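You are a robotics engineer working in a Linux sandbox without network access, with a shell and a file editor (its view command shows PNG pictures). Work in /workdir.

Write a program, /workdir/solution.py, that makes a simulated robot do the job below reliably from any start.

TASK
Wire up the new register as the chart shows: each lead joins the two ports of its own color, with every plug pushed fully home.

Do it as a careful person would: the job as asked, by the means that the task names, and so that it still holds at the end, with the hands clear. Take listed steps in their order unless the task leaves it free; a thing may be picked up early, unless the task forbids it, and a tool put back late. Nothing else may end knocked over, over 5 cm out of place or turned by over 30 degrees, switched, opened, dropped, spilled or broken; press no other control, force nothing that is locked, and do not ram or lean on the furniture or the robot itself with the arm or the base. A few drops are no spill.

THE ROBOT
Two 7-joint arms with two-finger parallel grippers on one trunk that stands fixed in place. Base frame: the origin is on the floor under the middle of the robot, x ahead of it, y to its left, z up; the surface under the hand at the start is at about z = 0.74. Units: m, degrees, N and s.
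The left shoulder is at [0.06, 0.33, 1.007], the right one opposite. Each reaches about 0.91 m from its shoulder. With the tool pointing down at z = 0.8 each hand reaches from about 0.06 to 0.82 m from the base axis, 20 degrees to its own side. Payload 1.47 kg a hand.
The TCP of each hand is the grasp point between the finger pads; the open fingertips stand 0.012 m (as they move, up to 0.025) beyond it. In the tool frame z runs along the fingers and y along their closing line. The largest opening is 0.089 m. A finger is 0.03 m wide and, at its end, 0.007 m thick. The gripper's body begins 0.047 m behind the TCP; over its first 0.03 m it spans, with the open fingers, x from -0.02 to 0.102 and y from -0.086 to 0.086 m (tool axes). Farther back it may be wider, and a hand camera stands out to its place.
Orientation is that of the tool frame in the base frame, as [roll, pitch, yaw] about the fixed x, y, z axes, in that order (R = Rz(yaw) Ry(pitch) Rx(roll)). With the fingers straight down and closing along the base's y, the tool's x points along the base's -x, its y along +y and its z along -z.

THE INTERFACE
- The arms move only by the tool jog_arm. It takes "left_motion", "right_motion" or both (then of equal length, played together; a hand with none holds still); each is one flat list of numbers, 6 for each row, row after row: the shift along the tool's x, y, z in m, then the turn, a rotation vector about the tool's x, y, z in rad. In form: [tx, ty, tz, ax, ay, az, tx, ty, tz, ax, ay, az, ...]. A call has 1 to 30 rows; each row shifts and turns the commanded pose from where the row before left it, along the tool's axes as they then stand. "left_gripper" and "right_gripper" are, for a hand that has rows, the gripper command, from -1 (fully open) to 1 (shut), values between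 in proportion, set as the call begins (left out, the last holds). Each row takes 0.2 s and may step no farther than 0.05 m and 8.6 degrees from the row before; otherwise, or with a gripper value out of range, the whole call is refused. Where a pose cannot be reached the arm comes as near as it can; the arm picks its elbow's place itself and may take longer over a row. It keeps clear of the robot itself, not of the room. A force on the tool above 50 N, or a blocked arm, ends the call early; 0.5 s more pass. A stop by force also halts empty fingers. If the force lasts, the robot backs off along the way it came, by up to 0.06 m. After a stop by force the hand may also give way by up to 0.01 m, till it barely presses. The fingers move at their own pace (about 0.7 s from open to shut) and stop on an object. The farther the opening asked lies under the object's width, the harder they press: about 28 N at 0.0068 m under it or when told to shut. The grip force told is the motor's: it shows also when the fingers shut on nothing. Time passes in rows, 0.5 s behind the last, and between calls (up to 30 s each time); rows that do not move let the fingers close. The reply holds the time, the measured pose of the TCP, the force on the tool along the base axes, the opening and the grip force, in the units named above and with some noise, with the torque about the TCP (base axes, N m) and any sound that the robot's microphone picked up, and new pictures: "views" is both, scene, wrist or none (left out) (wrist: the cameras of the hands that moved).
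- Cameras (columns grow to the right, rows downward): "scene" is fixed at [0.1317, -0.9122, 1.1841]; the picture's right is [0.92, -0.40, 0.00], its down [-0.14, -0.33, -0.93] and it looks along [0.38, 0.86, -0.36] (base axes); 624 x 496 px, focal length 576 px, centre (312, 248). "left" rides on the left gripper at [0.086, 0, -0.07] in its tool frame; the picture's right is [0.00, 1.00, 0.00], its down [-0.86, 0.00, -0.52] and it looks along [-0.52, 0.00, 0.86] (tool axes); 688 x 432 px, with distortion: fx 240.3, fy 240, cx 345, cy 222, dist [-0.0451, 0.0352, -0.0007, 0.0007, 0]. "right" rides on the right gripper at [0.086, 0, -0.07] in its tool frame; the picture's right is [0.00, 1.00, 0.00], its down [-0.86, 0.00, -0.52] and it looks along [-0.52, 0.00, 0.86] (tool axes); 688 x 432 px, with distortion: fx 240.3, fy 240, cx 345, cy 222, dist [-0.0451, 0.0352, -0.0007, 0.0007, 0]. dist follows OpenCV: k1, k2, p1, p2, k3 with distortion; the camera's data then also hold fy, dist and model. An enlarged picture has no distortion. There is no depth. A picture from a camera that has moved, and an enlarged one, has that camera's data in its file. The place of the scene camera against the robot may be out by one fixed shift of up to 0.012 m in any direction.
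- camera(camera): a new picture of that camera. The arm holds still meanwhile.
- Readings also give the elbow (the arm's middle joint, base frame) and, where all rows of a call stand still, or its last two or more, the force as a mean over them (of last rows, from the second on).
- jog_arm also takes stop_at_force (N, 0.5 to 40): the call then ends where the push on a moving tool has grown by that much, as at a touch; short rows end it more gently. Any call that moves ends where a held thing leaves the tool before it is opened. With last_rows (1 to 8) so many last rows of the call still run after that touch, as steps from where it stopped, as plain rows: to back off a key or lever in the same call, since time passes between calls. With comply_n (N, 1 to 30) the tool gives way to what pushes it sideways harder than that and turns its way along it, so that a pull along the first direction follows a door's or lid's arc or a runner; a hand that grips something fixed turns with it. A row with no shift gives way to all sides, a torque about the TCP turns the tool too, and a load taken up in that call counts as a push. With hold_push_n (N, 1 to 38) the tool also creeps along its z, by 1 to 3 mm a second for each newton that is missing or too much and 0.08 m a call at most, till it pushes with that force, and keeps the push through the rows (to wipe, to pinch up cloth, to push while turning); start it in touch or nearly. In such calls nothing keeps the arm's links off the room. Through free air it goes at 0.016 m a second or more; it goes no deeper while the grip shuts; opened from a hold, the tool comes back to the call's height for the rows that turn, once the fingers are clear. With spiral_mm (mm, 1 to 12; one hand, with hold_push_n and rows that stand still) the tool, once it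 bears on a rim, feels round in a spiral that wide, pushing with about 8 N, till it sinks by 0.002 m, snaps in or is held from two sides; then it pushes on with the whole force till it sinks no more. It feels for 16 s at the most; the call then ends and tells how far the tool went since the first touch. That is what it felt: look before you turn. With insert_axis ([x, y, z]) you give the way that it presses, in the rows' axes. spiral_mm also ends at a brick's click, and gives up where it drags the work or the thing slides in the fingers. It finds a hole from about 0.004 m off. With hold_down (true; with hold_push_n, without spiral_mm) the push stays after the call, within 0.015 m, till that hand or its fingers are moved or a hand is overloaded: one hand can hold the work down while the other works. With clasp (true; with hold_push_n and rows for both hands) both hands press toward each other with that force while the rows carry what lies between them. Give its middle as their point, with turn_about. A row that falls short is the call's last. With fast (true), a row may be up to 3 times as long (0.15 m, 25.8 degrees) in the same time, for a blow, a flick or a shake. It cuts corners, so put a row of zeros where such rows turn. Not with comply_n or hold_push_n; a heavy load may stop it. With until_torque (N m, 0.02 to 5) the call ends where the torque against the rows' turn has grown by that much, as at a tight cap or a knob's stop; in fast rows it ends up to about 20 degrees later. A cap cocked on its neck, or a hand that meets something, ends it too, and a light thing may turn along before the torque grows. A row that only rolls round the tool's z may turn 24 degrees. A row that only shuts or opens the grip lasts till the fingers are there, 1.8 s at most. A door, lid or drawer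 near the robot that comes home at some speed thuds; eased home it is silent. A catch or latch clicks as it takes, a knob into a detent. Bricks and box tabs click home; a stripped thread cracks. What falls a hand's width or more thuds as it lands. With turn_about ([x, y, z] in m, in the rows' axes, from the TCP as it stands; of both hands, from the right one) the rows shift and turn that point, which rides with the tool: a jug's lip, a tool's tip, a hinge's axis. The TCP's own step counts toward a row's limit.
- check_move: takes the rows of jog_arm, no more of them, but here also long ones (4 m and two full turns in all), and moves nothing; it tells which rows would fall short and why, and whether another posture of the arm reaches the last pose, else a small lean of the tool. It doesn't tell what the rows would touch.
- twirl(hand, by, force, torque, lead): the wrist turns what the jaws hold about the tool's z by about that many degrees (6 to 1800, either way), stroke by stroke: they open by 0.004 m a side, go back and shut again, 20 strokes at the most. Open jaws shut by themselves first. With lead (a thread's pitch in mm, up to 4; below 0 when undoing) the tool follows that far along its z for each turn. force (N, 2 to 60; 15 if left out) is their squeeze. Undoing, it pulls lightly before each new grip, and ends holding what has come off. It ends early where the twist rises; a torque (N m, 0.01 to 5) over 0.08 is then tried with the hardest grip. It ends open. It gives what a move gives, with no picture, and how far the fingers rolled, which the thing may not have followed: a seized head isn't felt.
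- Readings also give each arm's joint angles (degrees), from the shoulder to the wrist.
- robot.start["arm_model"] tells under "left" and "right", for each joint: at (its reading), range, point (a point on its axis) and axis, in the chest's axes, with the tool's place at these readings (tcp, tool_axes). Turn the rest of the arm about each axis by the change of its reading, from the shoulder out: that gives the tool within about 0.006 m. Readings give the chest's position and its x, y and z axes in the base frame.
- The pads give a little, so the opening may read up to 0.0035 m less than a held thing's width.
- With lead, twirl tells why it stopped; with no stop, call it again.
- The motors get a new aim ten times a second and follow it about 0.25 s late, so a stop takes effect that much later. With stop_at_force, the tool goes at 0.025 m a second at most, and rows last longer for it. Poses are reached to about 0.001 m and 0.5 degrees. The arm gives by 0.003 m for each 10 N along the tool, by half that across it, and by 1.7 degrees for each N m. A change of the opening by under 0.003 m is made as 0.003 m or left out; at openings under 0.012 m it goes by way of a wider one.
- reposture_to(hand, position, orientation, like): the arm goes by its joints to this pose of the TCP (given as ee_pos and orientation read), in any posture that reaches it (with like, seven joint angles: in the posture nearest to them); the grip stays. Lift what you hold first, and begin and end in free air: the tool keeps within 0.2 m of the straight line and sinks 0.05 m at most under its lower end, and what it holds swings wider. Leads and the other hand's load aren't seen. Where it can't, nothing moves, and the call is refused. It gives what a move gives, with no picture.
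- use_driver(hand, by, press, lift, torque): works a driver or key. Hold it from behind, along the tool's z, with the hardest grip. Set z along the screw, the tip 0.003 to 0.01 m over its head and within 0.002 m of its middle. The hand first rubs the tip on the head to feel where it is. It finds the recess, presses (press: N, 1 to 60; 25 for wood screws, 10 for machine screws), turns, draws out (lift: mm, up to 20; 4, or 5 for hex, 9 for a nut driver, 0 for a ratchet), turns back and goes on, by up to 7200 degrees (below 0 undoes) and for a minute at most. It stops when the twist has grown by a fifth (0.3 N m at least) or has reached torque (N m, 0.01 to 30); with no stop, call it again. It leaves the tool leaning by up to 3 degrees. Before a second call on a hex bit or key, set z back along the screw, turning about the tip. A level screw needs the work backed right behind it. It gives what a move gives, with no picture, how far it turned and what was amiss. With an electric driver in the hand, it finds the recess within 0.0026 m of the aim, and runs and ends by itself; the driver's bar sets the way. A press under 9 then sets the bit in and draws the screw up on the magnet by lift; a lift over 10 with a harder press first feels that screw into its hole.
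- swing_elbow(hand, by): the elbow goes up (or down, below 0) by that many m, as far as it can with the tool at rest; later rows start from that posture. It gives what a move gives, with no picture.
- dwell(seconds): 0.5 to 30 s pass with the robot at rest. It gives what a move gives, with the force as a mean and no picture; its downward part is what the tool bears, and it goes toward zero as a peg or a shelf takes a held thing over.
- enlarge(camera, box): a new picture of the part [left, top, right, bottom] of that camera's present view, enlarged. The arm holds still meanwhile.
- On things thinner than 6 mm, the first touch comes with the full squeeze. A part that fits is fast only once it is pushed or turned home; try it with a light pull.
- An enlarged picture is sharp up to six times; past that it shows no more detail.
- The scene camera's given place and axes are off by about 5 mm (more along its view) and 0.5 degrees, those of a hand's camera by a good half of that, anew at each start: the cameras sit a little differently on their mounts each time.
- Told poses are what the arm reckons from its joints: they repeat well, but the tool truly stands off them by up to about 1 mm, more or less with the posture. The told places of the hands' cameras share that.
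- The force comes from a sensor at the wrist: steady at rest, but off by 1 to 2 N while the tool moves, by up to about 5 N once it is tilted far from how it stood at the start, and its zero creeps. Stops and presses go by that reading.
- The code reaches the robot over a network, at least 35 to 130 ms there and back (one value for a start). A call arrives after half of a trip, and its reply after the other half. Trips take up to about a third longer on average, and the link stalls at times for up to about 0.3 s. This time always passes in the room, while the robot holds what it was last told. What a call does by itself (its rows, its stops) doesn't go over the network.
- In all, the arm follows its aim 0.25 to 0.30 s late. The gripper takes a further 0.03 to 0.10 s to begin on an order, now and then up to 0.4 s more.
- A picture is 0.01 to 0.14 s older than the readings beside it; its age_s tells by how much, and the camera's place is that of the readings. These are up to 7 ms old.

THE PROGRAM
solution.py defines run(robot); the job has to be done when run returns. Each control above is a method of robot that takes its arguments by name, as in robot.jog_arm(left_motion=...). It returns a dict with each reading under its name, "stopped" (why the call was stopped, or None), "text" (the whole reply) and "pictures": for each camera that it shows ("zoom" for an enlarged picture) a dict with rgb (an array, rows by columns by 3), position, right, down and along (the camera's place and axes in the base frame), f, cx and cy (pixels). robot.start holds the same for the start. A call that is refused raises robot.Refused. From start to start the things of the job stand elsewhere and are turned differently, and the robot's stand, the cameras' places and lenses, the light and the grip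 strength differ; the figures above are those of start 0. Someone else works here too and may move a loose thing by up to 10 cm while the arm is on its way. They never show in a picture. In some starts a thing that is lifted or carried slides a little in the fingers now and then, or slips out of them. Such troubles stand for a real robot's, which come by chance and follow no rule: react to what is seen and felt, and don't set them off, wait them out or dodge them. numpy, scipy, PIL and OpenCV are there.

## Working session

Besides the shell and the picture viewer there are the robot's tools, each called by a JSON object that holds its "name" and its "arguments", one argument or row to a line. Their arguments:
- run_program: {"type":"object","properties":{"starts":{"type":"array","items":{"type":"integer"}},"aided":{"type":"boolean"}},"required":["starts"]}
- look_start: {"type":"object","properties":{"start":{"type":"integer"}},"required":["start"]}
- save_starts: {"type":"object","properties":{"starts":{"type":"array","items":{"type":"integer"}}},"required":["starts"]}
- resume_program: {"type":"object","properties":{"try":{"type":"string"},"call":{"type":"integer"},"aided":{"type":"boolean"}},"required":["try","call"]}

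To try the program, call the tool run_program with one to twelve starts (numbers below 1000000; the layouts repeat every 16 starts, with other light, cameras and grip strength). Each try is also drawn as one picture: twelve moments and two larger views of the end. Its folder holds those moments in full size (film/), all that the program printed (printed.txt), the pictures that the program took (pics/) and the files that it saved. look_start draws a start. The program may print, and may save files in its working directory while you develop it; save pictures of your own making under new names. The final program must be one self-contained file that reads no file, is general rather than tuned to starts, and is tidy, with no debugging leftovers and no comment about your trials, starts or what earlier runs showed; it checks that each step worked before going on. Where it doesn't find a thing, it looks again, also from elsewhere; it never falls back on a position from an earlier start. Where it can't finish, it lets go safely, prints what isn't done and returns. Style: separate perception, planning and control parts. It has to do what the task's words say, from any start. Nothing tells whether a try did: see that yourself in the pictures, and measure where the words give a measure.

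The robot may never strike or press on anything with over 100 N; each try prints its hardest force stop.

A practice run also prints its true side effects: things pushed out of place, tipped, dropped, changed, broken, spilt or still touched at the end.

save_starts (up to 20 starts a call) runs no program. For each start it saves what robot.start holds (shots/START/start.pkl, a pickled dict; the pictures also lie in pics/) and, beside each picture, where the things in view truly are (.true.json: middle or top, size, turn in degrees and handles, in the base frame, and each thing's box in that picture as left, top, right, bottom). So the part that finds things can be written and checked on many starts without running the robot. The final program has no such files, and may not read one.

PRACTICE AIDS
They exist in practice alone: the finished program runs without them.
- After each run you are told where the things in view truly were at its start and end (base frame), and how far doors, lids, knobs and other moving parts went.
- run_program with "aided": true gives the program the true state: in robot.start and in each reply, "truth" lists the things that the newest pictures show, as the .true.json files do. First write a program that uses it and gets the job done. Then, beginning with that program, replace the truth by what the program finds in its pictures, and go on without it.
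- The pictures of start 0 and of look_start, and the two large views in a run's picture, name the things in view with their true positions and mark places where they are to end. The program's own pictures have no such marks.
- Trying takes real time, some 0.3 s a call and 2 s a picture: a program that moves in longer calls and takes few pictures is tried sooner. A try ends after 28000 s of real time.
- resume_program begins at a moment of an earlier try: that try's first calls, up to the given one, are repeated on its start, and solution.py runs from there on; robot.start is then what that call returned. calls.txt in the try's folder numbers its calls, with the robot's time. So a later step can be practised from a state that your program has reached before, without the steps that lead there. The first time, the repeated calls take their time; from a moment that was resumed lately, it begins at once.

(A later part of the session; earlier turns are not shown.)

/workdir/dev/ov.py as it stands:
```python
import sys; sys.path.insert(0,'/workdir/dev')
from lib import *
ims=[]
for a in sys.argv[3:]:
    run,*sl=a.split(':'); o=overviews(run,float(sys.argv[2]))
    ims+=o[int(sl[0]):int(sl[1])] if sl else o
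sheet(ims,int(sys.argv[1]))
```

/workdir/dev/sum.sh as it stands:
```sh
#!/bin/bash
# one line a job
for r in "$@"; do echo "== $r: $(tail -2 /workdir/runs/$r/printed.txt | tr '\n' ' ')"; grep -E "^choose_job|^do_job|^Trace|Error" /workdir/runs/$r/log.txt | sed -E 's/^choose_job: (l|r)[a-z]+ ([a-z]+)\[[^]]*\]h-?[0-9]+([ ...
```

```bash
cd /workdir; cat src/50_control.py
```

```text
# ----------------------------------------------------------------------------
# Control: the arms
# ----------------------------------------------------------------------------

def rows_along(path):
    return [np.r_[start.local(end.p), start.turn_to(end)] for start, end in zip(path, path[1:])]


def motions(rows):
    """The arguments for these rows of each hand, filled up to one length."""
    count = max(map(len, rows.values()))
    return {f"{side}_motion": np.vstack([*own, np.zeros((count - len(own), 6))]).ravel().tolist()
            for side, own in rows.items()}


class Arms:
    """Both arms, with the latest readings."""

    def __init__(self, robot):
        self.robot, self.readings = robot, robot.start
        self.arm = {side: Arm(self, side) for side in SIDES}

    def jog(self, rows, opening=None, **options):
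        """Plays rows, given by side. Returns whether they all ran."""
        grippers = {} if opening is None else {f"{side}_gripper": 1 - 2 * opening[side] / FULL_OPENING for side in opening}
        for first in range(0, max(map(len, rows.values())), 30):
            part = {side: own[first:first + 30] for side, own in rows.items()}
            self.readings = self.robot.jog_arm(**motions(part), **grippers, **options)
            if self.readings["stopped"]:
                return False
        return True

    def follow(self, paths, opening=None, pace=1.0, **options):
        rows = {side: rows_along(subdivide([self.arm[side].pose, *path], 0.046 * pace, 8.2 * pace))
                for side, path in paths.items()}
        return self.jog(rows, opening, **options)

    def can_follow(self, paths):
        rows = {side: rows_along([self.arm[side].pose, *path]) for side, path in paths.items()}
        try:
            return "fall short" not in self.robot.check_move(**motions(rows))["text"]
        except self.robot.Refused:
            return False


class Arm:
    """One arm, with its gripper and its camera."""

    def __init__(self, arms, side):
        self.arms, self.side = arms, side
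        self.lens, self.lens_pose = View(arms.readings["pictures"][side]), self.pose
        self.shift, self.gains = np.zeros(3), np.ones(3)
        self.wrist_sense = np.sign(arms.readings["arm_model"][side]["axis"][-1][2])
        self.easy_posture = None

    def read(self, name):
        return np.array(self.arms.readings[f"{self.side}_{name}"], float)

    @property
    def pose(self):
        return Pose(self.read("ee_pos"), turn("xyz", self.read("orientation")))

    @property
    def force(self):
        return self.read("wrist_force")

    @property
    def width(self):
        return float(self.read("gripper_width"))

    @property
    def heard_snap(self):
        return "snap" in self.arms.readings.get("heard", "")

    @property
    def unwinding(self):
        """The turn about the vertical that brings the wrist to the middle of its range."""
        return -self.wrist_sense * self.read("joint angles")[-1]

    def follow(self, path, opening=None, **options):
        return self.arms.follow({self.side: path}, None if opening is None else {self.side: opening}, **options)

    def feel_along(self, path, force):
        """Follows a path till a force of this size stops the hand and stays. Returns whether it got to the end."""
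        rest, width = self.force, self.width
        poses = subdivide([self.pose, *path], 0.045, 8)[1:]
        for _ in range(4):
            if self.follow(poses, stop_at_force=force):
                return True
            gaps = [np.dot(self.pose.gap_to(pose), (1, 0.002)) for pose in poses]
            if np.linalg.norm(self.force - rest) > 0.5 * force or self.width < width - 0.002 or gaps[-1] < 0.0025:
                break
            poses = poses[min(np.argmin(gaps) + 1, len(poses) - 1):]
        return False

    def nudge(self, shift, rotation=np.zeros(3), **options):
        """Moves the arm's aim by one small step, given in the base's axes."""
        R = self.pose.R
        return self.arms.jog({self.side: [np.r_[shift @ R, rotation @ R]]}, **options)

    def set_opening(self, opening):
        self.arms.jog({self.side: [np.zeros(6)] * 2}, {self.side: opening})

    def view(self, picture):
        return View(picture, self.shift, self.gains)

    def picture(self):
        return self.arms.robot.camera(camera=self.side)["pictures"][self.side]

    def enlarged(self, points):
        """An enlarged picture that takes in these points."""
        pixels = self.lens.project(self.lens_pose.apply(self.pose.local(points.reshape(-1, 3))))
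        pixels = np.clip(pixels, 0, self.lens.rgb.shape[1::-1])
        box = np.r_[np.floor(pixels.min(0)), np.ceil(pixels.max(0))].astype(int).tolist()
        return self.arms.robot.enlarge(camera=self.side, box=box)["pictures"]["zoom"]


# ----------------------------------------------------------------------------
# Control: looking
# ----------------------------------------------------------------------------

WIDE_OPEN = {side: FULL_OPENING for side in SIDES}


def calibrate(arms):
    """Finds each camera's colour cast and true place from its open fingers, seen against the table."""
    pending = set(SIDES)
    for x, y in ((0.30, 0.22), (0.24, 0.12), (0.36, 0.32), (0.28, 0.40)):
        arms.follow({side: [camera_pose((x, y * OUTWARD[side], TABLE_Z + 0.34), 0, -12)] for side in SIDES}, WIDE_OPEN)
        for arm in [arms.arm[side] for side in SIDES if side in pending]:
            picture = arm.enlarged(arm.pose.apply([(0.045, 0.07, 0.03), (-0.025, -0.06, 0.0), (0.045, -0.07, 0.03),
                                                   (-0.025, 0.06, 0.0)]))
            shift = camera_shift(picture, arm.pose, arm.width)
            if shift is not None:
                arm.shift, arm.gains = shift, colour_gains(picture)
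                pending.remove(arm.side)
        if not pending:
            return


def survey(arms):
    """Looks at the devices' fronts from more and more places till all ports are found. Returns them and their row."""
    views, found = [], None
    for x, left, right in ((0.30, 0.22, -0.32), (0.36, 0.05, -0.48), (0.36, 0.36, -0.14), (0.26, 0.14, -0.24)):
        places = {"left": (x, left, TABLE_Z + 0.31), "right": (x, right, TABLE_Z + 0.31)}
        arms.follow({side: [camera_pose(place, 0, 20)] for side, place in places.items()})
        views += [arm.view(arm.picture()) for arm in arms.arm.values()]
        found = find_ports(views)
        if found and len(found[0]) == 2 * len(SHAPES):
            break
    return found


def look_over_table(arms, row, ports, shift):
    """Brings both hands to their overviews, in their usual postures, and maps the table."""
    goals = {side: overview_pose(row, side, shift) for side in SIDES}
    paths = {}
    for side, arm in arms.arm.items():
        drawn_back = in_lane(row, arm.pose.at_height(max(arm.pose.p[2], TABLE_Z + 0.13)), 0.14)
        paths[side] = [drawn_back, *swing(drawn_back, goals[side], arm.unwinding)]
    arms.follow(paths, WIDE_OPEN)
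    for side, arm in arms.arm.items():
        joints = arm.read("joint angles")
        distance, degrees = arm.pose.gap_to(goals[side])
        if arm.easy_posture is None:
            arm.easy_posture = joints
        if distance > 0.02 or degrees > 8 or np.abs(joints - arm.easy_posture).max() > 30:
            orientation = Rotation.from_matrix(goals[side].R).as_euler("xyz", degrees=True)
            try:
                arms.readings = arms.robot.reposture_to(hand=side, position=goals[side].p.tolist(),
                                                        orientation=orientation.tolist(), like=arm.easy_posture.tolist())
            except arms.robot.Refused:
                arm.follow([goals[side]])
    return map_table([arm.view(arm.picture()) for arm in arms.arm.values()], row, ports)


def look_at_grip(arm, row, ports, job):
    """The job, with its plug and its grip as the hand that hovers over them sees them."""
    plug, grip = job.plug, job.grip
    table = TableMap(arm.view(arm.enlarged(grip.spot.apply(grid((-0.055, 0.055), (-0.05, 0.05))))), row, ports)
    if grip.is_on_cable:
        shift = piece_shift(table, plug.colour, grip.piece)
        if shift is not None:
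            return replace(job, plug=replace(plug, table=table), start=job.start.moved(shift),
                           grip=replace(grip, spot=grip.spot.moved(shift), piece=grip.piece + shift))
    else:
        for seen in sorted(find_plugs([table], plug.colour, 2), key=lambda seen: seen.pose.gap_to(plug.pose)):
            if np.all(np.less(seen.pose.gap_to(plug.pose), (0.02, 25))):
                return replace(job, plug=replace(seen, on_side=plug.on_side), start=seen.pose,
                               grip=replace(grip, spot=body_grip(seen).spot))
    raise Setback("it is no longer where it lay")


def home_in(arm, row, ports, job):
    """Looks and shifts till the hand is right over the grip, and checks that the fingers have room."""
    for _ in range(3):
        aim, job = job.grip.spot, look_at_grip(arm, row, ports, job)
        grip = job.grip
        if not is_clear(row, grip.tool.moved(-0.003 * row.R[:, 0]), grip.opening):
            break
        if abs(aim.local(grip.spot.p)[1]) > 0.007:
            arm.follow([grip.tool.moved(HOVER * Z)])
            continue
        in_the_way = obstruction(job.plug, grip)
        if in_the_way > 1.5 * BLOCKED:
            break
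        if in_the_way > 0.25 and not grip.is_on_cable:
            grip.rise = max(grip.rise, CABLE + 0.0005)
        return job
    raise Setback("there is no room for the fingers")


def look_at_port(arm, port, held):
    """Measures the port and the plug that is held before it. Returns the plug's pose in the tool's frame."""
    expected = arm.pose @ held
    area = np.vstack([expected.apply(body_corners((0.024, 0.02), -0.005)), port.pose.apply([(0, 0, 0.02)])])
    view = arm.view(arm.enlarged(area))
    plug = measure_held_plug(view, port.colour, expected)
    port.pose = measure_port(view, port, SHAPES[port.colour].width) or port.pose
    return arm.pose.inverse() @ plug if plug else held


# ----------------------------------------------------------------------------
# Control: picking up, laying down and plugging in
# ----------------------------------------------------------------------------

TOUCH = 4.0             # ends a descent
SNAG = 6.0              # ends a carry
RIM_PUSH = 15.0         # a plug that has not begun to slide in by then stands on the rim
HARDEST_PUSH = 40.0
GIVE = np.array([0.0004, 0.00025, 0.00025])  # of the arm, in m per N: along a push and across it


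def other_side(side):
    return SIDES[1 - SIDES.index(side)]


def hover(arms, row, job):
    """Brings the hand over the grip, while the other hand makes way."""
    arm, idle = arms.arm[job.side], other_side(job.side)
    path = job.approach_path(row, arm.pose)
    arms.follow({job.side: path, idle: [parking_pose(idle)]}, {job.side: job.grip.opening})
    if arm.pose.gap_to(path[-1])[0] > 0.01:
        raise Setback("the hand did not get over it")


def take_hold(arm, job):
    """Comes down, shuts the fingers and checks by their width what they hold. Returns its pose in the tool's frame."""
    grip, shape = job.grip, SHAPES[job.plug.colour]
    arm.follow([grip.tool.moved(0.035 * Z)])
    if not arm.feel_along([grip.tool], TOUCH) and not grip.is_on_cable:
        arm.nudge(0.0005 * Z)
    if arm.pose.p[2] - replace(grip, rise=0).tool.p[2] > (0.002 if grip.is_on_cable else max(grip.rise, CABLE) + 0.002):
        raise Setback("a finger came down on something")
    arm.set_opening(0)
    is_exact = isinstance(job, Insertion)
    if is_exact and not shape.is_round and abs(arm.width - shape.height) < 0.001:
        raise LiesOnItsSide("the plug lies on its side")
    if grip.is_on_cable:
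        is_held = 0.001 < arm.width < CABLE + 0.002
    else:
        is_held = abs(arm.width - shape.width) < 0.0006 if is_exact else arm.width > shape.height - 0.002
    if not is_held:
        raise Setback("the fingers did not get a clean hold")
    return Pose((arm.pose.inverse() @ job.start).p * (1, 0, 1), job.held.R) if is_exact else job.held


def carry(arm, row, job, held):
    width, start, end = arm.width, arm.pose, job.end_pose(held)
    if arm.feel_along(job.lifting_path(start), SNAG):
        arm.feel_along(job.carrying_path(row, arm.pose, end), SNAG)
    if arm.width < width - 0.002:
        raise Setback("it slipped out of the fingers")
    if arm.pose.gap_to(end)[0] > 0.01:
        raise Setback("it was held back on the way")


def lay_down(arm, row):
    """Lowers what the hand holds to the table, well before the devices."""
    arm.feel_along([in_lane(row, arm.pose, 0.11)], SNAG)
    arm.feel_along([resting_on_table(arm.pose, arm.width + SPARE_OPENING, 0.005)], TOUCH)


def let_go(arm):
    """Opens the fingers, a little for a plug and more for a cable, and draws them straight off."""
    arm.set_opening(max(arm.width + SPARE_OPENING, 0.028 * (arm.width < 2 * CABLE)))
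    arm.feel_along([arm.pose.moved(-0.035 * arm.pose.R[:, 2])], 2 * SNAG)


def get_clear(arm, row):
    """Rises till no cable can hang on a finger unfelt. One that does is given slack and stripped off on the table."""
    for _ in range(4):
        low, rest = in_lane(row, arm.pose), arm.force
        if arm.feel_along([low, low.at_height(TABLE_Z + 0.28)], TOUCH):
            return
        pull = unit((arm.force - rest) * (1, 1, 0) + 1e-6 * row.R[:, 0])
        low = resting_on_table(in_lane(row, low.moved(0.04 * pull)), arm.width, 0.002)
        arm.feel_along([low], 2 * SNAG)
        arm.set_opening(0.05 if arm.width < 0.04 else 0.015)


def tip_in_port(arm, port, held):
    """Where the held plug's tip is, in the port's frame, and the turn that would line the plug up."""
    plug = arm.pose @ held
    tip = port.pose.local(plug.ahead(HALF_BODY + SHAPES[port.colour].tip).p)
    return tip, plug.R @ plug.turn_to(port.pose)


def line_up(arm, port, held):
    """Brings the tip to just before the hole in ever shorter steps, each of which takes out the last one's miss."""
    for gap in (0.007, 0.003):
        arm.follow([port.seat.ahead(-SHAPES[port.colour].tip - gap) @ held.inverse()], stop_at_force=TOUCH)


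def push_home(arm, port, held):
    """Pushes step by step, giving way sideways. Returns whether the plug snapped in."""
    rest, touched = arm.force, None
    for _ in range(45):
        tip, rotation = tip_in_port(arm, port, held)
        force = (arm.force - rest) @ port.pose.R
        if touched is None and -force[0] > 2.5:
            touched = tip[0]
        if -force[0] > HARDEST_PUSH or -force[0] > RIM_PUSH and tip[0] < touched + 0.001:
            break
        if tip[0] > SHAPES[port.colour].tip + 0.005:
            break
        step = -0.7 * tip if touched is None else 0.00012 * force
        step[0] = 0.0015 if touched is None else 0.002
        arm.nudge(port.pose.R @ step, 0.5 * rotation)
        if arm.heard_snap:
            arm.nudge(0.002 * port.pose.R[:, 0])
            unload(arm, rest)
            return True
    unload(arm, rest)
    return False


def unload(arm, rest):
    """Takes the arm's aim back till the hand hardly presses."""
    for _ in range(4):
        force = arm.force - rest
        if np.linalg.norm(force) < 4:
            return
        arm.nudge(GIVE * force)


def feel_home(arm, port):
    """Feels round the rim in a spiral and pushes. Returns whether the plug snapped in."""
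    axis = (port.pose.R[:, 0] @ arm.pose.R).tolist()
    arm.arms.jog({arm.side: [np.zeros(6)] * 10}, hold_push_n=25, spiral_mm=4, insert_axis=axis)
    return arm.heard_snap


def plug_in(arm, port, held):
    for attempt in range(3):
        held = look_at_port(arm, port, held)
        line_up(arm, port, held)
        if feel_home(arm, port) if attempt else push_home(arm, port, held):
            port.filled = True
            return
        arm.follow([port.seat.ahead(-STAND_OFF) @ held.inverse()])
    raise Setback("the plug did not go in")


def do_job(arms, row, ports, job):
    arm = arms.arm[job.side]
    hover(arms, row, job)
    job = home_in(arm, row, ports, job)
    try:
        held = take_hold(arm, job)
    except Setback:
        let_go(arm)
        raise
    try:
        carry(arm, row, job, held)
        if isinstance(job, Insertion):
            plug_in(arm, job.port, held)
    except Setback:
        if arm.width > 0.001:
            lay_down(arm, row)
        let_go(arm)
        get_clear(arm, row)
        raise
    let_go(arm)


# ----------------------------------------------------------------------------
# The whole job
# ----------------------------------------------------------------------------

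MOST_ROUNDS = 45
OTHER_OVERVIEWS = ((0.0, 0.0), (-0.05, -0.10), (0.02, 0.12), (-0.09, 0.04))


def wire_up(arms, row, ports):
    """Plugs in lead after lead, till the pictures show a plug in every port or nothing more can be done."""
    def is_possible(job):
        idle = other_side(job.side)
        return arms.can_follow({job.side: job.whole_path(row, arms.arm[job.side].pose), idle: [parking_pose(idle)]})

    planner, fruitless = Planner(row, ports, is_possible), 0
    for _ in range(MOST_ROUNDS):
        tables = look_over_table(arms, row, ports, OTHER_OVERVIEWS[fruitless])
        if all(port.filled for port in ports):
            return
        job = planner.choose(loose_plugs(tables, ports), tables)
        fruitless = 0 if job else fruitless + 1
        if fruitless == len(OTHER_OVERVIEWS):
            return
        if job:
            try:
                do_job(arms, row, ports, job)
                planner.note(job, None)
            except Setback as setback:
                print(f"{job.plug.colour} lead: {setback}; looking again.")
                planner.note(job, setback)


def run(robot):
    arms = Arms(robot)
    calibrate(arms)
    ports, row = survey(arms) or ([], None)
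    ports = [port for port in ports if mate_of(port, ports)]
    if ports:
        wire_up(arms, row, ports)
    undone = [colour for colour in SHAPES if sum(port.filled for port in ports if port.colour == colour) < 2]
    print(f"Not done: the {', '.join(undone)} lead(s)." if undone else "All leads are plugged in.")
```

```bash
cd /workdir; cat src/30_plugs.py; cat dev/debug.py
```

```text
# ----------------------------------------------------------------------------
# Perception: plugs and cables
# ----------------------------------------------------------------------------

def body_corners(section, inset=0.0):
    halves = np.array([HALF_BODY, section[0] / 2, section[1] / 2]) - inset
    return np.array(list(itertools.product((-1, 1), repeat=3))) * halves


def body_outline(view, pose, section):
    """The silhouette of a plug's rounded body from this view, but for where its collar hides it."""
    corners = body_corners(section, BODY_ROUNDING)
    hull = corners[cv2.convexHull(view.project(pose.apply(corners)).astype(np.float32), returnPoints=False).ravel()]
    sides = list(zip(hull, np.roll(hull, -1, axis=0)))
    outline = Outline([(start, end, (0, 0, 0)) for start, end in sides], BODY_ROUNDING, spacing=0.0007)
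    behind = np.linspace(-HALF_BODY, -HALF_BODY - 2 * COLLAR, 30)[:, None] * X
    collar = view.project(pose.apply(behind))
    distance = np.linalg.norm(outline.pixels(view, pose)[0][:, None] - collar, axis=2).min(1)
    return outline.part(distance > 0.0043 * view.focal[0] / view.depth(pose.p))


class TableMap:
    """One view laid out on the table, a millimetre a cell, with the places of each colour."""

    CELL = 0.001
    LEVEL = 0.005
    OVERHANG = 0.045

    def __init__(self, view, row, ports):
        self.view = view
        depth, half_length = TABLE_DEPTH + self.OVERHANG, TABLE_HALF_LENGTH - 0.005
        self.frame = row @ Pose(np.array([-depth, -half_length, self.LEVEL]))
        cells = grid(np.arange(0, depth, self.CELL), np.arange(0, 2 * half_length, self.CELL))
        pixels = view.project(self.frame.apply(cells))
        rgb = sample(view.rgb, pixels)
        brightness = rgb.mean(2)
        self.seen = view.shows(pixels)
        self.grey = np.median(brightness[self.seen]) if self.seen.any() else 1.0
        self.seen &= rgb.max(2) > 0.45 * self.grey
        plain = self.seen & (np.ptp(rgb, axis=2) < 0.2 * brightness)
        filled = np.where(plain, np.maximum(brightness, 0.85 * self.grey), self.grey)
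        grey = cv2.medianBlur(np.clip(filled, 1, 255).astype(np.uint8), 61).astype(np.float32)
        self.masks = {colour: mask * self.seen for colour, mask in colour_masks(rgb, grey).items()}
        self.masks["white"][:round(self.OVERHANG / self.CELL) + 2] = 0  # the floor
        self.masks["white"][-14:] = 0  # the devices' shiny feet
        self.range = np.linalg.norm(self.frame.apply(cells) - view.origin, axis=2) + ~self.seen
        self.loose = np.ones(self.seen.shape, bool)
        for port in ports:
            if port.filled:
                self.loose &= ~self.body_mask(port.seat, (FLAT.width, SQUARE.height), 0.005)

    def clutter(self):
        return np.max(list(self.masks.values()), axis=0)

    def others(self):
        """For each colour, the places of all the others."""
        return {colour: np.max([self.masks[name] for name in SHAPES if name != colour], axis=0) for colour in SHAPES}

    def cells(self, points):
        """The map's (column, row) where the view shows these points."""
        rays = points - self.view.origin
        reach = (self.frame.p[2] - self.view.origin[2]) / rays[..., 2:]
        return self.frame.local(self.view.origin + reach * rays)[..., 1::-1] / self.CELL

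    def body_mask(self, pose, section, margin):
        """The cells that a plug's body, grown by a margin, covers in the view."""
        corners = self.cells(pose.apply(body_corners(section, -margin))).round().astype(np.int32)
        return cv2.fillConvexPoly(np.zeros(self.seen.shape, np.uint8), cv2.convexHull(corners), 1) > 0

    def at(self, layer, points):
        cells = self.cells(points)
        return ndimage.map_coordinates(layer, [cells[..., 1], cells[..., 0]], order=0)

    def place_of(self, cell):
        return self.frame.apply(np.r_[cell, 0] * self.CELL)


def map_table(views, row, ports):
    """The maps of two views, each filled in where the other one sees much better."""
    tables = [TableMap(view, row, ports) for view in views]
    for table, other in zip(tables, tables[::-1]):
        for colour, mask in table.masks.items():
            np.copyto(mask, other.masks[colour], where=other.range < table.range - 0.12)
    return tables


def nearest_table(tables, point):
    return min(tables, key=lambda table: np.linalg.norm(table.view.origin - point))


def plug_template(width, heading):
    """Weights for a plug's own colour, 2 mm a cell: for it on the body and the tail, against it all round."""
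    cells = Pose(np.zeros(3), turn("z", heading)).local(grid(*[(np.arange(86) - 42.5) * TableMap.CELL] * 2))
    along, across = cells[..., 0], np.abs(cells[..., 1])
    body = (np.abs(along) < HALF_BODY - 0.001) & (across < width / 2 - 0.001)
    tail = (along < -HALF_BODY - 0.003) & (along > -0.040) & (across < 0.0022)
    nose = (along > HALF_BODY + 0.006) & (along < 0.040) & (across < 0.004)
    flank = (np.abs(along) < HALF_BODY + 0.012) & (across > width / 2 + 0.002) & (across < width / 2 + 0.008)
    shoulder = (np.abs(np.abs(along) - HALF_BODY - 0.007) < 0.004) & (across > 0.005) & (across < width / 2 + 0.002)
    inside = body / body.sum() + 0.5 * tail / tail.sum()
    outside = 0.4 * nose / nose.sum() + 0.6 * flank / flank.sum() + 0.5 * shoulder / shoulder.sum()
    return 4 * halved(inside), 4 * halved(outside)


def halved(layer):
    return cv2.resize(layer.astype(np.float32), None, fx=0.5, fy=0.5, interpolation=cv2.INTER_AREA)


HEADINGS = np.arange(0, 360, 8)
TEMPLATES = {shape: [plug_template(shape.width, heading) for heading in HEADINGS] for shape in (FLAT, SQUARE, BARREL)}


def match_plug(table, colour, own, allowed, cell):
    """The score and the pose of the best fit of a plug near this cell of the map."""
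    search, reach = 16, 16 + 43
    window = tuple(slice(index, index + 2 * reach) for index in cell)
    own, allowed = (halved(np.pad(layer, reach)[window]) for layer in (own, allowed))
    scores = np.array([cv2.matchTemplate(allowed, inside, cv2.TM_CCORR) - cv2.matchTemplate(own, outside, cv2.TM_CCORR)
                       for inside, outside in TEMPLATES[SHAPES[colour]]])
    k, *shift = np.unravel_index(np.argmax(scores), scores.shape)
    return scores.max(), Pose(table.place_of(cell + 2 * np.array(shift) - search - 0.5), table.frame.turned(HEADINGS[k]).R)


def plug_candidates(table, colour):
    """Scores and rough poses of what looks like a loose plug of this colour, even if a cable crosses it."""
    own = table.masks[colour] * table.loose
    allowed = np.maximum(own, 0.6 * table.others[colour])
    thick = cv2.GaussianBlur(own, (0, 0), 4.0)
    peaks = np.argwhere((thick == cv2.dilate(thick, np.ones((21, 21)))) & (thick > 0.62))
    peaks = sorted(peaks, key=lambda cell: -thick[tuple(cell)])
    spots = [cell for k, cell in enumerate(peaks) if all(np.linalg.norm(cell - other) > 8 for other in peaks[:k])]
    return [match_plug(table, colour, own, allowed, cell) for cell in spots[:10]]


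def refine_plug(table, colour, rough):
    """Fits the body's silhouette, lying flat and lying on its side. Returns the better plug, or None."""
    view, shade = table.view, colour_shade(table.view, colour)
    scale = view.focal[0] / view.depth(rough.p)
    fits = []
    for on_side in (False,) if SHAPES[colour].is_round else (False, True):
        section = Plug(colour, rough, on_side).section
        rest = rough.at_height(TABLE_Z + section[1] / 2)
        rest = Pose(view.on_plane(view.project(rough.p), rest.p, Z)[0], rough.R)

        def place(values):
            return rest @ Pose(np.r_[values[:2], 0], turn("z", values[2]))

        outline = body_outline(view, rest, section)
        reaches = np.maximum(np.array([0.004, 0.002, 0.001]) * scale, 2)
        values, _ = fit_outline(view, shade, outline, place, (0.004, 0.004, 8), reaches)
        offsets, _ = edge_offsets(shade, *outline.pixels(view, place(values)), reaches[1])
        misfit = np.mean(np.minimum(np.abs(offsets) / scale, 0.002)) + 0.0002 * on_side
        fits.append((misfit, Plug(colour, place(values), on_side, table)))
    misfit, plug = min(fits, key=lambda fit: fit[0])
    return plug if misfit < 0.0014 else None


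def find_plugs(tables, colour, wanted):
    """At most so many loose plugs of one colour: the surest ones, each from the nearest view."""
    sightings = [(score - np.linalg.norm(pose.p - table.view.origin), pose, table)
                 for table in tables for score, pose in plug_candidates(table, colour) if score > 0.9]
    plugs = []
    for _, pose, table in sorted(sightings, key=lambda sighting: -sighting[0]):
        if len(plugs) < wanted and all(lie_apart(pose, table, plug) for plug in plugs):
            plug = refine_plug(table, colour, pose)
            if plug:
                plug.cable = trace_cable(table, colour, plug.pose.ahead(-HALF_BODY - COLLAR))
                plugs.append(plug)
    return plugs


def lie_apart(pose, table, plug):
    """Whether a sighting is another plug than this one. Two views put the same plug a little apart."""
    along, across, _ = np.abs(plug.pose.local(pose.p))
    return along > 0.024 or across > (0.011 if table is plug.table else 0.016)


CABLE_STEP = 0.006


def trace_cable(table, colour, start):
    """Follows a cable backward from a pose on it, also under other cables. Points are CABLE_STEP apart."""
    allowed = np.maximum(table.masks[colour], 0.4 * table.others[colour])
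    points, heading = [start.at_height(TABLE_Z + CABLE / 2).p], start.yaw + 180
    bends, last_seen = np.arange(-40, 41, 4), 1
    while len(points) < min(LEAD_LENGTH / CABLE_STEP, last_seen + 8):
        angles = np.radians(heading + bends)
        ways = np.c_[np.cos(angles), np.sin(angles), np.zeros(len(angles))]
        probes = points[-1] + ways[:, None] * np.linspace(0.003, 0.014, 8)[:, None]
        scores = table.at(allowed, probes).mean(1)
        best = np.argmax(ndimage.gaussian_filter1d(scores, 1.2) - 0.15 * (bends / 40) ** 2)
        if scores[best] < 0.25:
            break
        heading += bends[best]
        points.append(points[-1] + CABLE_STEP * ways[best])
        if table.at(table.masks[colour], points[-1][None])[0] > 0.3:
            last_seen = len(points)
    return centred(table, colour, np.array(points[:last_seen]))


def centred(table, colour, cable):
    """The traced points, each moved across to the cable's middle."""
    if len(cable) < 3:
        return cable
    normals = np.cross(Z, np.gradient(cable, axis=0))
    normals /= np.linalg.norm(normals, axis=1, keepdims=True)
    offsets = np.linspace(-0.006, 0.006, 13)
    weights = table.at(table.masks[colour], cable[:, None] + normals[:, None] * offsets[:, None])
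    return cable + normals * (weights @ offsets / (weights.sum(1) + 0.5))[:, None]


def sag(cable, index, span):
    """From a point of a cable to the middle of the chord that reaches so many points to either side."""
    return (cable[index - span] + cable[index + span]) / 2 - cable[index]


def bend_index(cable):
    """Where a traced cable bends most about its middle; if no bend shows, where its middle would be."""
    sags = {index: np.linalg.norm(sag(cable, index, 5)) for index in range(26, min(len(cable) - 5, 52))}
    return max((index for index in sags if sags[index] > 0.009), key=sags.get, default=40)


def bend_of(plug):
    """The bend of a plug's lead, or the nearest point to it that shows."""
    return plug.cable[min(bend_index(plug.cable), len(plug.cable) - 1)]


def covered_length(plug):
    """How much of a plug's cable lies under other leads."""
    steps = np.arange(0, len(plug.cable) - 1, 0.125)
    points = np.stack([np.interp(steps, np.arange(len(plug.cable)), column) for column in plug.cable.T], 1)
    table = plug.table
    is_covered = table.at(table.others[plug.colour], points) > table.at(table.masks[plug.colour], points) + 0.3
    return is_covered.sum() * CABLE_STEP / 8


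def cable_pose(cable, index):
    """The pose on a traced cable at one of its points, heading for its first."""
    return Pose(cable[index], turn("z", azimuth(cable[max(index - 2, 0)] - cable[index + 2])))


def cable_through(table, colour, place):
    """The pose on a straight piece of cable that runs through this place, or None."""
    piece = grid(np.linspace(-0.015, 0.015, 16), (-0.0012, 0, 0.0012))
    poses = [Pose(place, turn("z", degrees)) for degrees in range(0, 180, 4)]
    scores = table.at(table.masks[colour], np.array([pose.apply(piece) for pose in poses])).mean((1, 2))
    return poses[np.argmax(scores)] if scores.max() > 0.6 else None


def piece_shift(table, colour, piece):
    """The least shift that puts these points of a cable onto it as this map shows it, or None."""
    shifts = grid(*[np.arange(-0.03, 0.0301, 0.001)] * 2).reshape(-1, 3)
    matches = table.at(cv2.GaussianBlur(table.masks[colour], (0, 0), 1.5), shifts[:, None] + piece).mean(1)
    best = np.argmax(matches - 6 * np.linalg.norm(shifts, axis=1))
    return shifts[best] if matches[best] > 0.4 else None


def hidden_plugs(tables, colour, known):
    """Plugs at those ends of the longest piece of a lead's cable that lie at none of the known points."""
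    traces = [(np.zeros((0, 3)), None)]
    for table in tables:
        cells = np.argwhere(ndimage.binary_erosion(table.masks[colour] * table.loose > 0.6))
        for cell in cells[::len(cells) // 5 + 1]:
            seed = cable_through(table, colour, table.place_of(cell))
            if seed:
                halves = trace_cable(table, colour, seed), trace_cable(table, colour, seed.turned(180))
                traces.append((np.vstack([halves[0][::-1], halves[1][1:]]), table))
    cable, table = max(traces, key=lambda trace: len(trace[0]))
    ends = [Plug(colour, cable_pose(way, 4).ahead(0.026), False, table, way[4:], True)
            for way in (cable, cable[::-1]) if len(cable) > 15]
    gaps = [min((np.linalg.norm((end.pose.p - point)[:2]) for point in known), default=1) for end in ends]
    return [ends[k] for k in np.argsort(gaps)[::-1] if gaps[k] > 0.04]


def loose_plugs(tables, ports):
    """The plugs that are still to be plugged in."""
    plugs = []
    for colour in SHAPES:
        own = [port for port in ports if port.colour == colour]
        wanted = sum(not port.filled for port in own)
        found = find_plugs(tables, colour, wanted) if wanted else []
        if wanted and not found:
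            found = hidden_plugs(tables, colour, [port.seat.p for port in own if port.filled])[:wanted]
        plugs += found
    return plugs


def holds_plug(tables, port):
    """Whether the nearest view shows a plug of the port's colour in it."""
    table = nearest_table(tables, port.pose.p)
    back = grid(np.linspace(-0.013, -0.003, 6), np.linspace(-0.003, 0.003, 4), SHAPES[port.colour].height / 2)
    rgb = sample(table.view.rgb, table.view.project(port.seat.apply(back)))
    return colour_masks(rgb, table.grey)[port.colour].mean() > 0.3


def measure_held_plug(view, colour, expected):
    """The pose of the plug between the fingers, which may have slid from the expected one; or None."""
    shape, shade = SHAPES[colour], colour_shade(view, colour)

    def place(values):
        along, across, widening, lengthening = values
        return expected @ Pose(np.array([along, across, 0]), np.diag([1 + lengthening, 1 + widening, 1]))

    outline, ends = (body_outline(view, expected, (shape.width, shape.height)) for _ in range(2))
    ends.part(np.abs(ends.tangents[:, 1]) > 0.7)
    ends.part(np.abs(ends.points[:, 1]) > 0.003)
    trials = [(along, 0, 0, 0) for along in np.arange(-0.009, 0.0091, 0.0005)]
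    start = best_placement(view, shade, ends, place, trials, 3)
    values, found = fit_outline(view, shade, outline, place, (0.004, 0.0005, 0.05, 0.01), (4, 3, 2), start)
    return place(values * (1, 1, 0, 0)) if found.mean() > 0.4 else None


# ======================= DEBUG WRAPPER (development only) =======================
import pickle, time, traceback
def LOG(*a):
    with open('log.txt', 'a') as f: print(*a, file=f)
def _r(v, n=1, k=1): return np.round(np.asarray(v, float) * k, n).tolist()
def _ps(p): return 'None' if p is None else f"{_r(p.p, 1, 1000)} {_r(Rotation.from_matrix(p.R).as_euler('xyz', degrees=True))}"
class _Robot:
    def __init__(s, r): s.r, s.start, s.Refused, s.n, s.clock = r, r.start, r.Refused, 0, 0
    def __getattr__(s, name):
        def call(**kw):
            t0 = time.time()
            try: out = getattr(s.r, name)(**kw)
            except s.r.Refused as e:
                LOG('   REFUSED', name, e); raise
            s.n += 1; s.clock = out.get('clock', s.clock)
            opts = {k: (round(v, 3) if isinstance(v, float) else v) for k, v in kw.items() if 'motion' not in k}
            if name == 'check_move': LOG(f'   #{s.n} check', out['text'][:170].replace('\n', ' | '), f'{time.time()-t0:.1f}s')
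            elif name in ('camera', 'enlarge'): LOG(f'   #{s.n} {name}', opts, [p['rgb'].shape for p in out['pictures'].values()])
            else:
                sides = [c for c in SIDES if c + '_motion' in kw or kw.get('hand') == c] or list(SIDES)
                rows = len(kw.get(sides[0] + '_motion', [])) // 6
                LOG(f'   #{s.n} t{s.clock} {name[:3]}{rows}', *(f"{c[0].upper()} {_r(out[c+'_ee_pos'],1,1000)} {_r(out[c+'_orientation'])} F{_r(out[c+'_wrist_force'])} w{out[c+'_gripper_width']*1000:.1f}" + (f" q{_r(out[c+'_joint angles'],0)}" if rows != 1 else '') for c in sides), opts or '', out.get('heard', ''), out['stopped'] or '')
            return out
        return call
_DUMP = []
def _trace(name, show, dump=None):
    f = globals()[name]
    def g(*a, **k):
        t0 = time.process_time()
        try: out = f(*a, **k)
        except Setback as e:
            LOG(f'{name}: SETBACK {e}'); raise
        LOG(f'{name}:', show(out, *a), f'({time.process_time()-t0:.1f}s)')
        if dump: _DUMP.append(('easy' if name == 'look_over_table' else name, _R.n, dump(out, *a))); pickle.dump(_DUMP, open('dump.pkl', 'wb'))
        return out
    globals()[name] = g
def _pp(p): return (p.pose.p, p.pose.R)
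def _pl(p): return f"{p.colour}{_r(p.pose.p[:2],0,1000)}h{p.pose.yaw:.0f}{'SIDE' if p.on_side else ''}{'HIDDEN' if p.is_hidden else ''}"
def _job(j): return 'None' if j is None else f"{j.side} {_pl(j.plug)} {'CABLE' if j.grip.is_on_cable else 'body'}{_r(j.grip.spot.p[:2],0,1000)} t{j.grip.tilt:.0f}{' rev' if j.grip.is_reversed else ''} c{j.grip.cost:.2f} -> {type(j).__name__} {_r(j.target.p[:2],0,1000)}h{j.target.yaw:.0f} turns {j.reaching_turn:.0f} {j.carrying_turn:.0f} cost {j.cost:.2f}"
_trace('camera_shift', lambda o, *a: None if o is None else _r(o, 1, 1000))
_trace('survey', lambda o, a: None if o is None else (_ps(o[1]), [(p.colour, _r(p.pose.p[:2], 1, 1000)) for p in o[0]]),
       lambda o, a: dict(row=(o[1].p, o[1].R), ports=[(p.colour, *_pp(p)) for p in o[0]], cal={c: (m.shift, m.gains) for c, m in a.arm.items()}))
_trace('loose_plugs', lambda o, t, ports: ' '.join(map(_pl, o)) + ' filled ' + ' '.join(f'{p.colour[0]}{int(p.filled)}{int(holds_plug(t, p))}' for p in ports if p.filled or holds_plug(t, p)),
       lambda o, t, ports: dict(filled=[p.filled for p in ports], plugs=[(p.colour, *_pp(p), p.on_side, p.cable) for p in o]))
choose_job = Planner.choose; _trace('choose_job', lambda o, *a: _job(o)); Planner.choose = choose_job
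_trace('look_at_grip', lambda o, arm, row, ports, j: _pl(o.plug) + f' obs {obstruction(o.plug, o.grip):.2f} moved ' + _ps(j.grip.spot.inverse() @ o.grip.spot))
_trace('take_hold', lambda o, arm, j: f'w {arm.width} z {arm.pose.p[2]} ' + _ps(o))
_trace('measure_held_plug', lambda o, v, c, e: _ps(o and e.inverse() @ o), lambda o, v, c, e: dict(colour=c, expected=(e.p, e.R), out=o and (o.p, o.R)))
_trace('measure_port', lambda o, v, p, g: _ps(o and p.pose.inverse() @ o) + ' at ' + _ps(o), lambda o, v, p, g: dict(colour=p.colour, port=_pp(p), out=o and (o.p, o.R)))
_trace('push_home', lambda o, arm, port, held, *a: f'{o} {port.colour} tip {_r(tip_in_port(arm, port, held)[0], 1, 1000)}')
_trace('feel_home', lambda o, *a: o)
_trace('look_over_table', lambda o, *a: '', lambda o, arms, *a: {c: m.easy_posture for c, m in arms.arm.items()})
_trace('do_job', lambda o, *a: 'OK')
_run = run
def run(robot):
    global _R
    _R = _Robot(robot)
    try: _run(_R)
    except Exception:
        LOG(traceback.format_exc()); print(traceback.format_exc()[-600:])
    print('clock', _R.clock, 'calls', _R.n)
```

{"name": "run_program", "arguments": {
  "starts": [15,3,4,1],
  "aided": true
}}

```text
start 15: the program ran to its end; ended at 959 s after 523 calls; force stops 0; side effects: none; picture: runs/023_start15/film.png
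truly, at the start (base frame, m): white lead middle [0.419, 0.14, 0.743]; white plug middle [0.442, -0.027, 0.746], turned -166.0 degrees; white plug middle [0.467, 0.035, 0.746], turned -166.0 degrees; blue lead middle [0.519, -0.421, 0.743]; blue plug middle [0.504, -0.253, 0.745], turned -1.0 degrees; blue plug middle [0.542, -0.308, 0.745], turned -1.0 degrees; red lead middle [0.346, 0.054, 0.743]; red plug middle [0.332, -0.114, 0.745], turned -179.0 degrees; red plug middle [0.37, -0.059, 0.745], turned -179.0 degrees; green lead middle [0.415, -0.338, 0.743]; green plug middle [0.398, -0.17, 0.745], turned -12.0 degrees; green plug middle [0.425, -0.23, 0.745], turned -12.0 degrees; orange lead middle [0.534, 0.018, 0.743]; orange plug middle [0.525, -0.152, 0.747], turned -177.0 degrees; orange plug middle [0.562, -0.096, 0.747], turned -177.0 degrees; yellow lead middle [0.371, -0.399, 0.743]
truly, at the end (base frame, m): white lead middle [0.471, 0.106, 0.758]; white plug middle [0.583, -0.04, 0.777], turned -91.0 degrees; white plug middle [0.584, 0.274, 0.776], turned -88.0 degrees; blue lead middle [0.459, 0.041, 0.757]; blue plug middle [0.582, 0.184, 0.776], turned -89.0 degrees; blue plug middle [0.583, -0.084, 0.776], turned -90.0 degrees; red lead middle [0.453, -0.014, 0.753]; red plug middle [0.583, -0.128, 0.776], turned -90.0 degrees; red plug middle [0.583, 0.067, 0.775], turned -88.0 degrees; green lead middle [0.459, -0.292, 0.751]; green plug middle [0.583, -0.173, 0.775], turned -89.0 degrees; green plug middle [0.583, -0.355, 0.776], turned -90.0 degrees; orange lead middle [0.458, -0.326, 0.758]; orange plug middle [0.585, -0.464, 0.776], turned -92.0 degrees; orange plug middle [0.585, -0.216, 0.776], turned -90.0 degrees; yellow lead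 middle [0.466, -0.416, 0.758]
orange lead: there is no room for the fingers; looking again.
blue lead: it was held back on the way; looking again.
orange lead: there is no room for the fingers; looking again.
orange lead: there is no room for the fingers; looking again.
orange lead: it was held back on the way; looking again.
orange lead: a finger came down on something; looking again.
orange lead: it was held back on the way; looking again.
All leads are plugged in.
clock 959.2 calls 523

start 3: the program ran to its end; ended at 1321 s after 696 calls; force stops 1, the hardest at 50 N; side effects: none; picture: runs/023_start3/film.png
truly, at the start (base frame, m): white lead middle [0.584, 0.041, 0.743]; white plug middle [0.507, -0.111, 0.746], turned 164.0 degrees; white plug middle [0.553, -0.065, 0.747], turned 150.0 degrees; blue lead middle [0.634, -0.375, 0.743]; blue plug middle [0.579, -0.218, 0.745], turned 20.0 degrees; blue plug middle [0.634, -0.256, 0.745], turned 20.0 degrees; red lead middle [0.41, 0.041, 0.742]; red plug middle [0.437, -0.125, 0.745], turned -165.0 degrees; red plug middle [0.461, -0.063, 0.745], turned -165.0 degrees; green lead middle [0.515, -0.47, 0.743]; green plug middle [0.51, -0.302, 0.745], turned -4.0 degrees; green plug middle [0.545, -0.358, 0.745], turned -4.0 degrees; orange lead middle [0.562, 0.092, 0.745]; orange plug middle [0.62, -0.065, 0.747], turned -150.0 degrees; orange plug middle [0.632, -0.006, 0.747], turned -157.0 degrees; yellow lead middle [0.451, -0.43, 0.743]
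truly, at the end (base frame, m): white lead middle [0.606, -0.214, 0.765]; white plug middle [0.683, -0.091, 0.776], turned -87.0 degrees; white plug middle [0.57, -0.16, 0.749], turned -94.0 degrees; blue lead middle [0.634, -0.375, 0.743]; blue plug middle [0.579, -0.218, 0.745], turned 20.0 degrees; blue plug middle [0.634, -0.256, 0.745], turned 20.0 degrees; red lead middle [0.551, -0.083, 0.754]; red plug middle [0.683, -0.178, 0.776], turned -90.0 degrees; red plug middle [0.683, 0.018, 0.776], turned -89.0 degrees; green lead middle [0.546, -0.46, 0.748]; green plug middle [0.523, -0.298, 0.745], turned -19.0 degrees; green plug middle [0.683, -0.406, 0.776], turned -88.0 degrees; orange lead middle [0.484, -0.368, 0.744]; orange plug middle [0.511, -0.613, 0.749], turned -157.0 degrees; orange plug middle [0.548, -0.132, 0.747], turned -15.0 degrees; yellow lead middle [0.569, -0.472, 0.757]
white lead: the plug did not go in; looking again.
white lead: the plug did not go in; looking again.
white lead: the plug did not go in; looking again.
white lead: the plug did not go in; looking again.
orange lead: it was held back on the way; looking again.
white lead: the fingers did not get a clean hold; looking again.
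orange lead: the plug did not go in; looking again.
orange lead: the plug did not go in; looking again.
orange lead: a finger came down on something; looking again.
orange lead: the plug did not go in; looking again.
orange lead: the plug did not go in; looking again.
Not done: the green, blue, orange, white lead(s).
clock 1320.9 calls 696

start 4: the program ran to its end; ended at 910 s after 554 calls; force stops 1, the hardest at 67 N; side effects: none; picture: runs/023_start4/film.png
truly, at the start (base frame, m): white lead middle [0.348, 0.159, 0.753]; white plug middle [0.43, 0.02, 0.746], turned -85.0 degrees; white plug middle [0.429, 0.075, 0.746], turned 102.0 degrees; blue lead middle [0.458, -0.337, 0.743]; blue plug middle [0.496, -0.173, 0.745], turned -18.0 degrees; blue plug middle [0.515, -0.236, 0.745], turned -20.0 degrees; red lead middle [0.269, 0.195, 0.724]; red plug middle [0.346, 0.033, 0.745], turned -155.0 degrees; red plug middle [0.334, 0.138, 0.746], turned -162.0 degrees; green lead middle [0.401, -0.342, 0.743]; green plug middle [0.372, -0.176, 0.745], turned 4.0 degrees; green plug middle [0.415, -0.227, 0.745], turned 3.0 degrees; orange lead middle [0.48, 0.094, 0.743]; orange plug middle [0.501, -0.076, 0.747], turned -167.0 degrees; orange plug middle [0.527, -0.014, 0.747], turned -167.0 degrees; yellow lead middle [0.282, -0.411, 0.736]
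truly, at the end (base frame, m): white lead middle [0.472, 0.175, 0.758]; white plug middle [0.584, 0.01, 0.776], turned -90.0 degrees; white plug middle [0.584, 0.325, 0.776], turned -33.0 degrees; blue lead middle [0.406, -0.22, 0.755]; blue plug middle [0.433, -0.149, 0.749], turned -22.0 degrees; blue plug middle [0.478, -0.096, 0.745], turned -103.0 degrees; red lead middle [0.454, 0.033, 0.76]; red plug middle [0.583, -0.078, 0.777], turned -90.0 degrees; red plug middle [0.583, 0.118, 0.776], turned -90.0 degrees; green lead middle [0.463, -0.216, 0.759]; green plug middle [0.583, -0.122, 0.775], turned -90.0 degrees; green plug middle [0.583, -0.304, 0.776], turned -92.0 degrees; orange lead middle [0.458, -0.279, 0.756]; orange plug middle [0.585, -0.415, 0.776], turned -91.0 degrees; orange plug middle [0.585, -0.166, 0.776], turned -90.0 degrees; yellow lead middle [0.476, -0.378, 0.763]
blue lead: the fingers did not get a clean hold; looking again.
blue lead: it was held back on the way; looking again.
blue lead: there is no room for the fingers; looking again.
blue lead: a finger came down on something; looking again.
blue lead: a finger came down on something; looking again.
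blue lead: a finger came down on something; looking again.
blue lead: there is no room for the fingers; looking again.
blue lead: a finger came down on something; looking again.
blue lead: a finger came down on something; looking again.
blue lead: the fingers did not get a clean hold; looking again.
Not done: the blue lead(s).
clock 910.2 calls 554

start 1: the program ran to its end; ended at 985 s after 563 calls; force stops 0; side effects: none; picture: runs/023_start1/film.png
truly, at the start (base frame, m): white lead middle [0.457, 0.227, 0.743]; white plug middle [0.429, 0.061, 0.746], turned 177.0 degrees; white plug middle [0.471, 0.112, 0.746], turned 177.0 degrees; blue lead middle [0.455, -0.395, 0.743]; blue plug middle [0.541, -0.253, 0.745], turned -37.0 degrees; blue plug middle [0.542, -0.316, 0.745], turned -38.0 degrees; red lead middle [0.363, 0.145, 0.743]; red plug middle [0.334, -0.021, 0.745], turned 176.0 degrees; red plug middle [0.377, 0.03, 0.745], turned 176.0 degrees; green lead middle [0.538, -0.255, 0.745]; green plug middle [0.478, -0.102, 0.745], turned 21.0 degrees; green plug middle [0.534, -0.138, 0.745], turned 21.0 degrees; orange lead middle [0.52, 0.154, 0.743]; orange plug middle [0.509, -0.016, 0.747], turned -178.0 degrees; orange plug middle [0.546, 0.039, 0.747], turned -178.0 degrees; yellow lead middle [0.373, -0.365, 0.744]
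truly, at the end (base frame, m): white lead middle [0.471, 0.174, 0.756]; white plug middle [0.584, 0.01, 0.776], turned -90.0 degrees; white plug middle [0.582, 0.324, 0.776], turned -89.0 degrees; blue lead middle [0.475, -0.084, 0.768]; blue plug middle [0.419, 0.005, 0.749], turned -174.0 degrees; blue plug middle [0.583, -0.034, 0.776], turned -90.0 degrees; red lead middle [0.452, 0.029, 0.753]; red plug middle [0.583, -0.078, 0.776], turned -90.0 degrees; red plug middle [0.583, 0.118, 0.776], turned -90.0 degrees; green lead middle [0.456, -0.187, 0.748]; green plug middle [0.583, -0.122, 0.776], turned -90.0 degrees; green plug middle [0.553, -0.118, 0.745], turned -41.0 degrees; orange lead middle [0.464, -0.261, 0.76]; orange plug middle [0.585, -0.415, 0.776], turned -91.0 degrees; orange plug middle [0.585, -0.166, 0.776], turned -91.0 degrees; yellow lead middle [0.497, -0.318, 0.758]
orange lead: a finger came down on something; looking again.
orange lead: a finger came down on something; looking again.
blue lead: a finger came down on something; looking again.
blue lead: it was held back on the way; looking again.
blue lead: it was held back on the way; looking again.
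blue lead: the plug lies on its side; looking again.
blue lead: the plug lies on its side; looking again.
green lead: there is no room for the fingers; looking again.
Not done: the green, blue lead(s).
clock 984.6 calls 563
```

```bash
cd /workdir; dev/sum.sh 023_start15 023_start3 023_start4 023_start1; python dev/ov.py 4 0.37 023_start15
```

```text
== 023_start15: All leads are plugged in. clock 959.2 calls 523 
r.red; r.green; r.yellow; l.white; r.white; l.green; r.yellow; r.red; r.orange!there is no room for the f; r.blue:C1.48>Plu; r.blue!it was held back on the wa; r.blue; l.blue; r.orange!there is no room for the f; r.orange:C0.79>Plu!there is no room for the f; l.orange:C1.08>Plu!it was held back on the wa; r.orange; r.orange:C0.44>Plu!a finger came down on some; r.orange:C1.48>Plu!it was held back on the wa; r.orange; 
== 023_start3: Not done: the green, blue, orange, white lead(s). clock 1320.9 calls 696 
r.yellow; r.green; r.red; l.white!the plug did not go in; l.white!the plug did not go in; l.white!the plug did not go in; l.white!the plug did not go in; r.white; r.yellow; r.red; r.orange!it was held back on the wa; l.white!the fingers did not get a ; l.orange:C0.46>Plu; r.orange!the plug did not go in; r.orange!the plug did not go in; r.orange:C0.59>Plu!a finger came down on some; r.orange:C0.73>Plu; r.orange!the plug did not go in; r.orange:C0.44>Plu; r.orange:C0.71>Plu; r.orange!the plug did not go in; r.orange:C0.44>Plu; r.orange:body0.00>Plu; r.orange:body0.00>Plu; 
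== 023_start4: Not done: the blue lead(s). clock 910.2 calls 554 
r.yellow; l.white; r.green; r.red; r.orange; r.white; r.blue; l.blue!the fingers did not get a ; l.green; r.yellow; r.red; r.blue:C1.69>Plu!it was held back on the wa; l.blue!there is no room for the f; r.blue:C1.01>Plu!a finger came down on some; r.orange; r.blue:C0.98>Plu!a finger came down on some; r.blue:C1.90>Plu; r.blue:C0.81>Plu!a finger came down on some; r.blue:C1.40>Plu!there is no room for the f; r.blue:C1.48>Plu!a finger came down on some; r.blue:C1.84>Plu!a finger came down on some; r.blue:C1.15>Plu; r.blue:body0.00>Plu; l.blue!the fingers did not get a ; 
== 023_start1: Not done: the green, blue lead(s). clock 984.6 calls 563 
r.yellow; l.white; r.red; l.green; r.white; r.red; r.yellow; r.blue:C0.44>Plu; r.blue; r.orange; r.orange!a finger came down on some; l.orange!a finger came down on some; r.orange:C0.52>Plu; r.blue:C0.76>Plu!a finger came down on some; l.orange:C0.36>Plu; l.orange; r.blue:C0.86>Plu!it was held back on the wa; r.blue:C0.36>Plu; l.blue!it was held back on the wa; l.blue!the plug lies on its side; r.blueSIDE:body1.92>Plu; l.blue!the plug lies on its side; l.blueSIDE:body1.30>Plu; r.green:C1.27>Plu!there is no room for the f; 
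```

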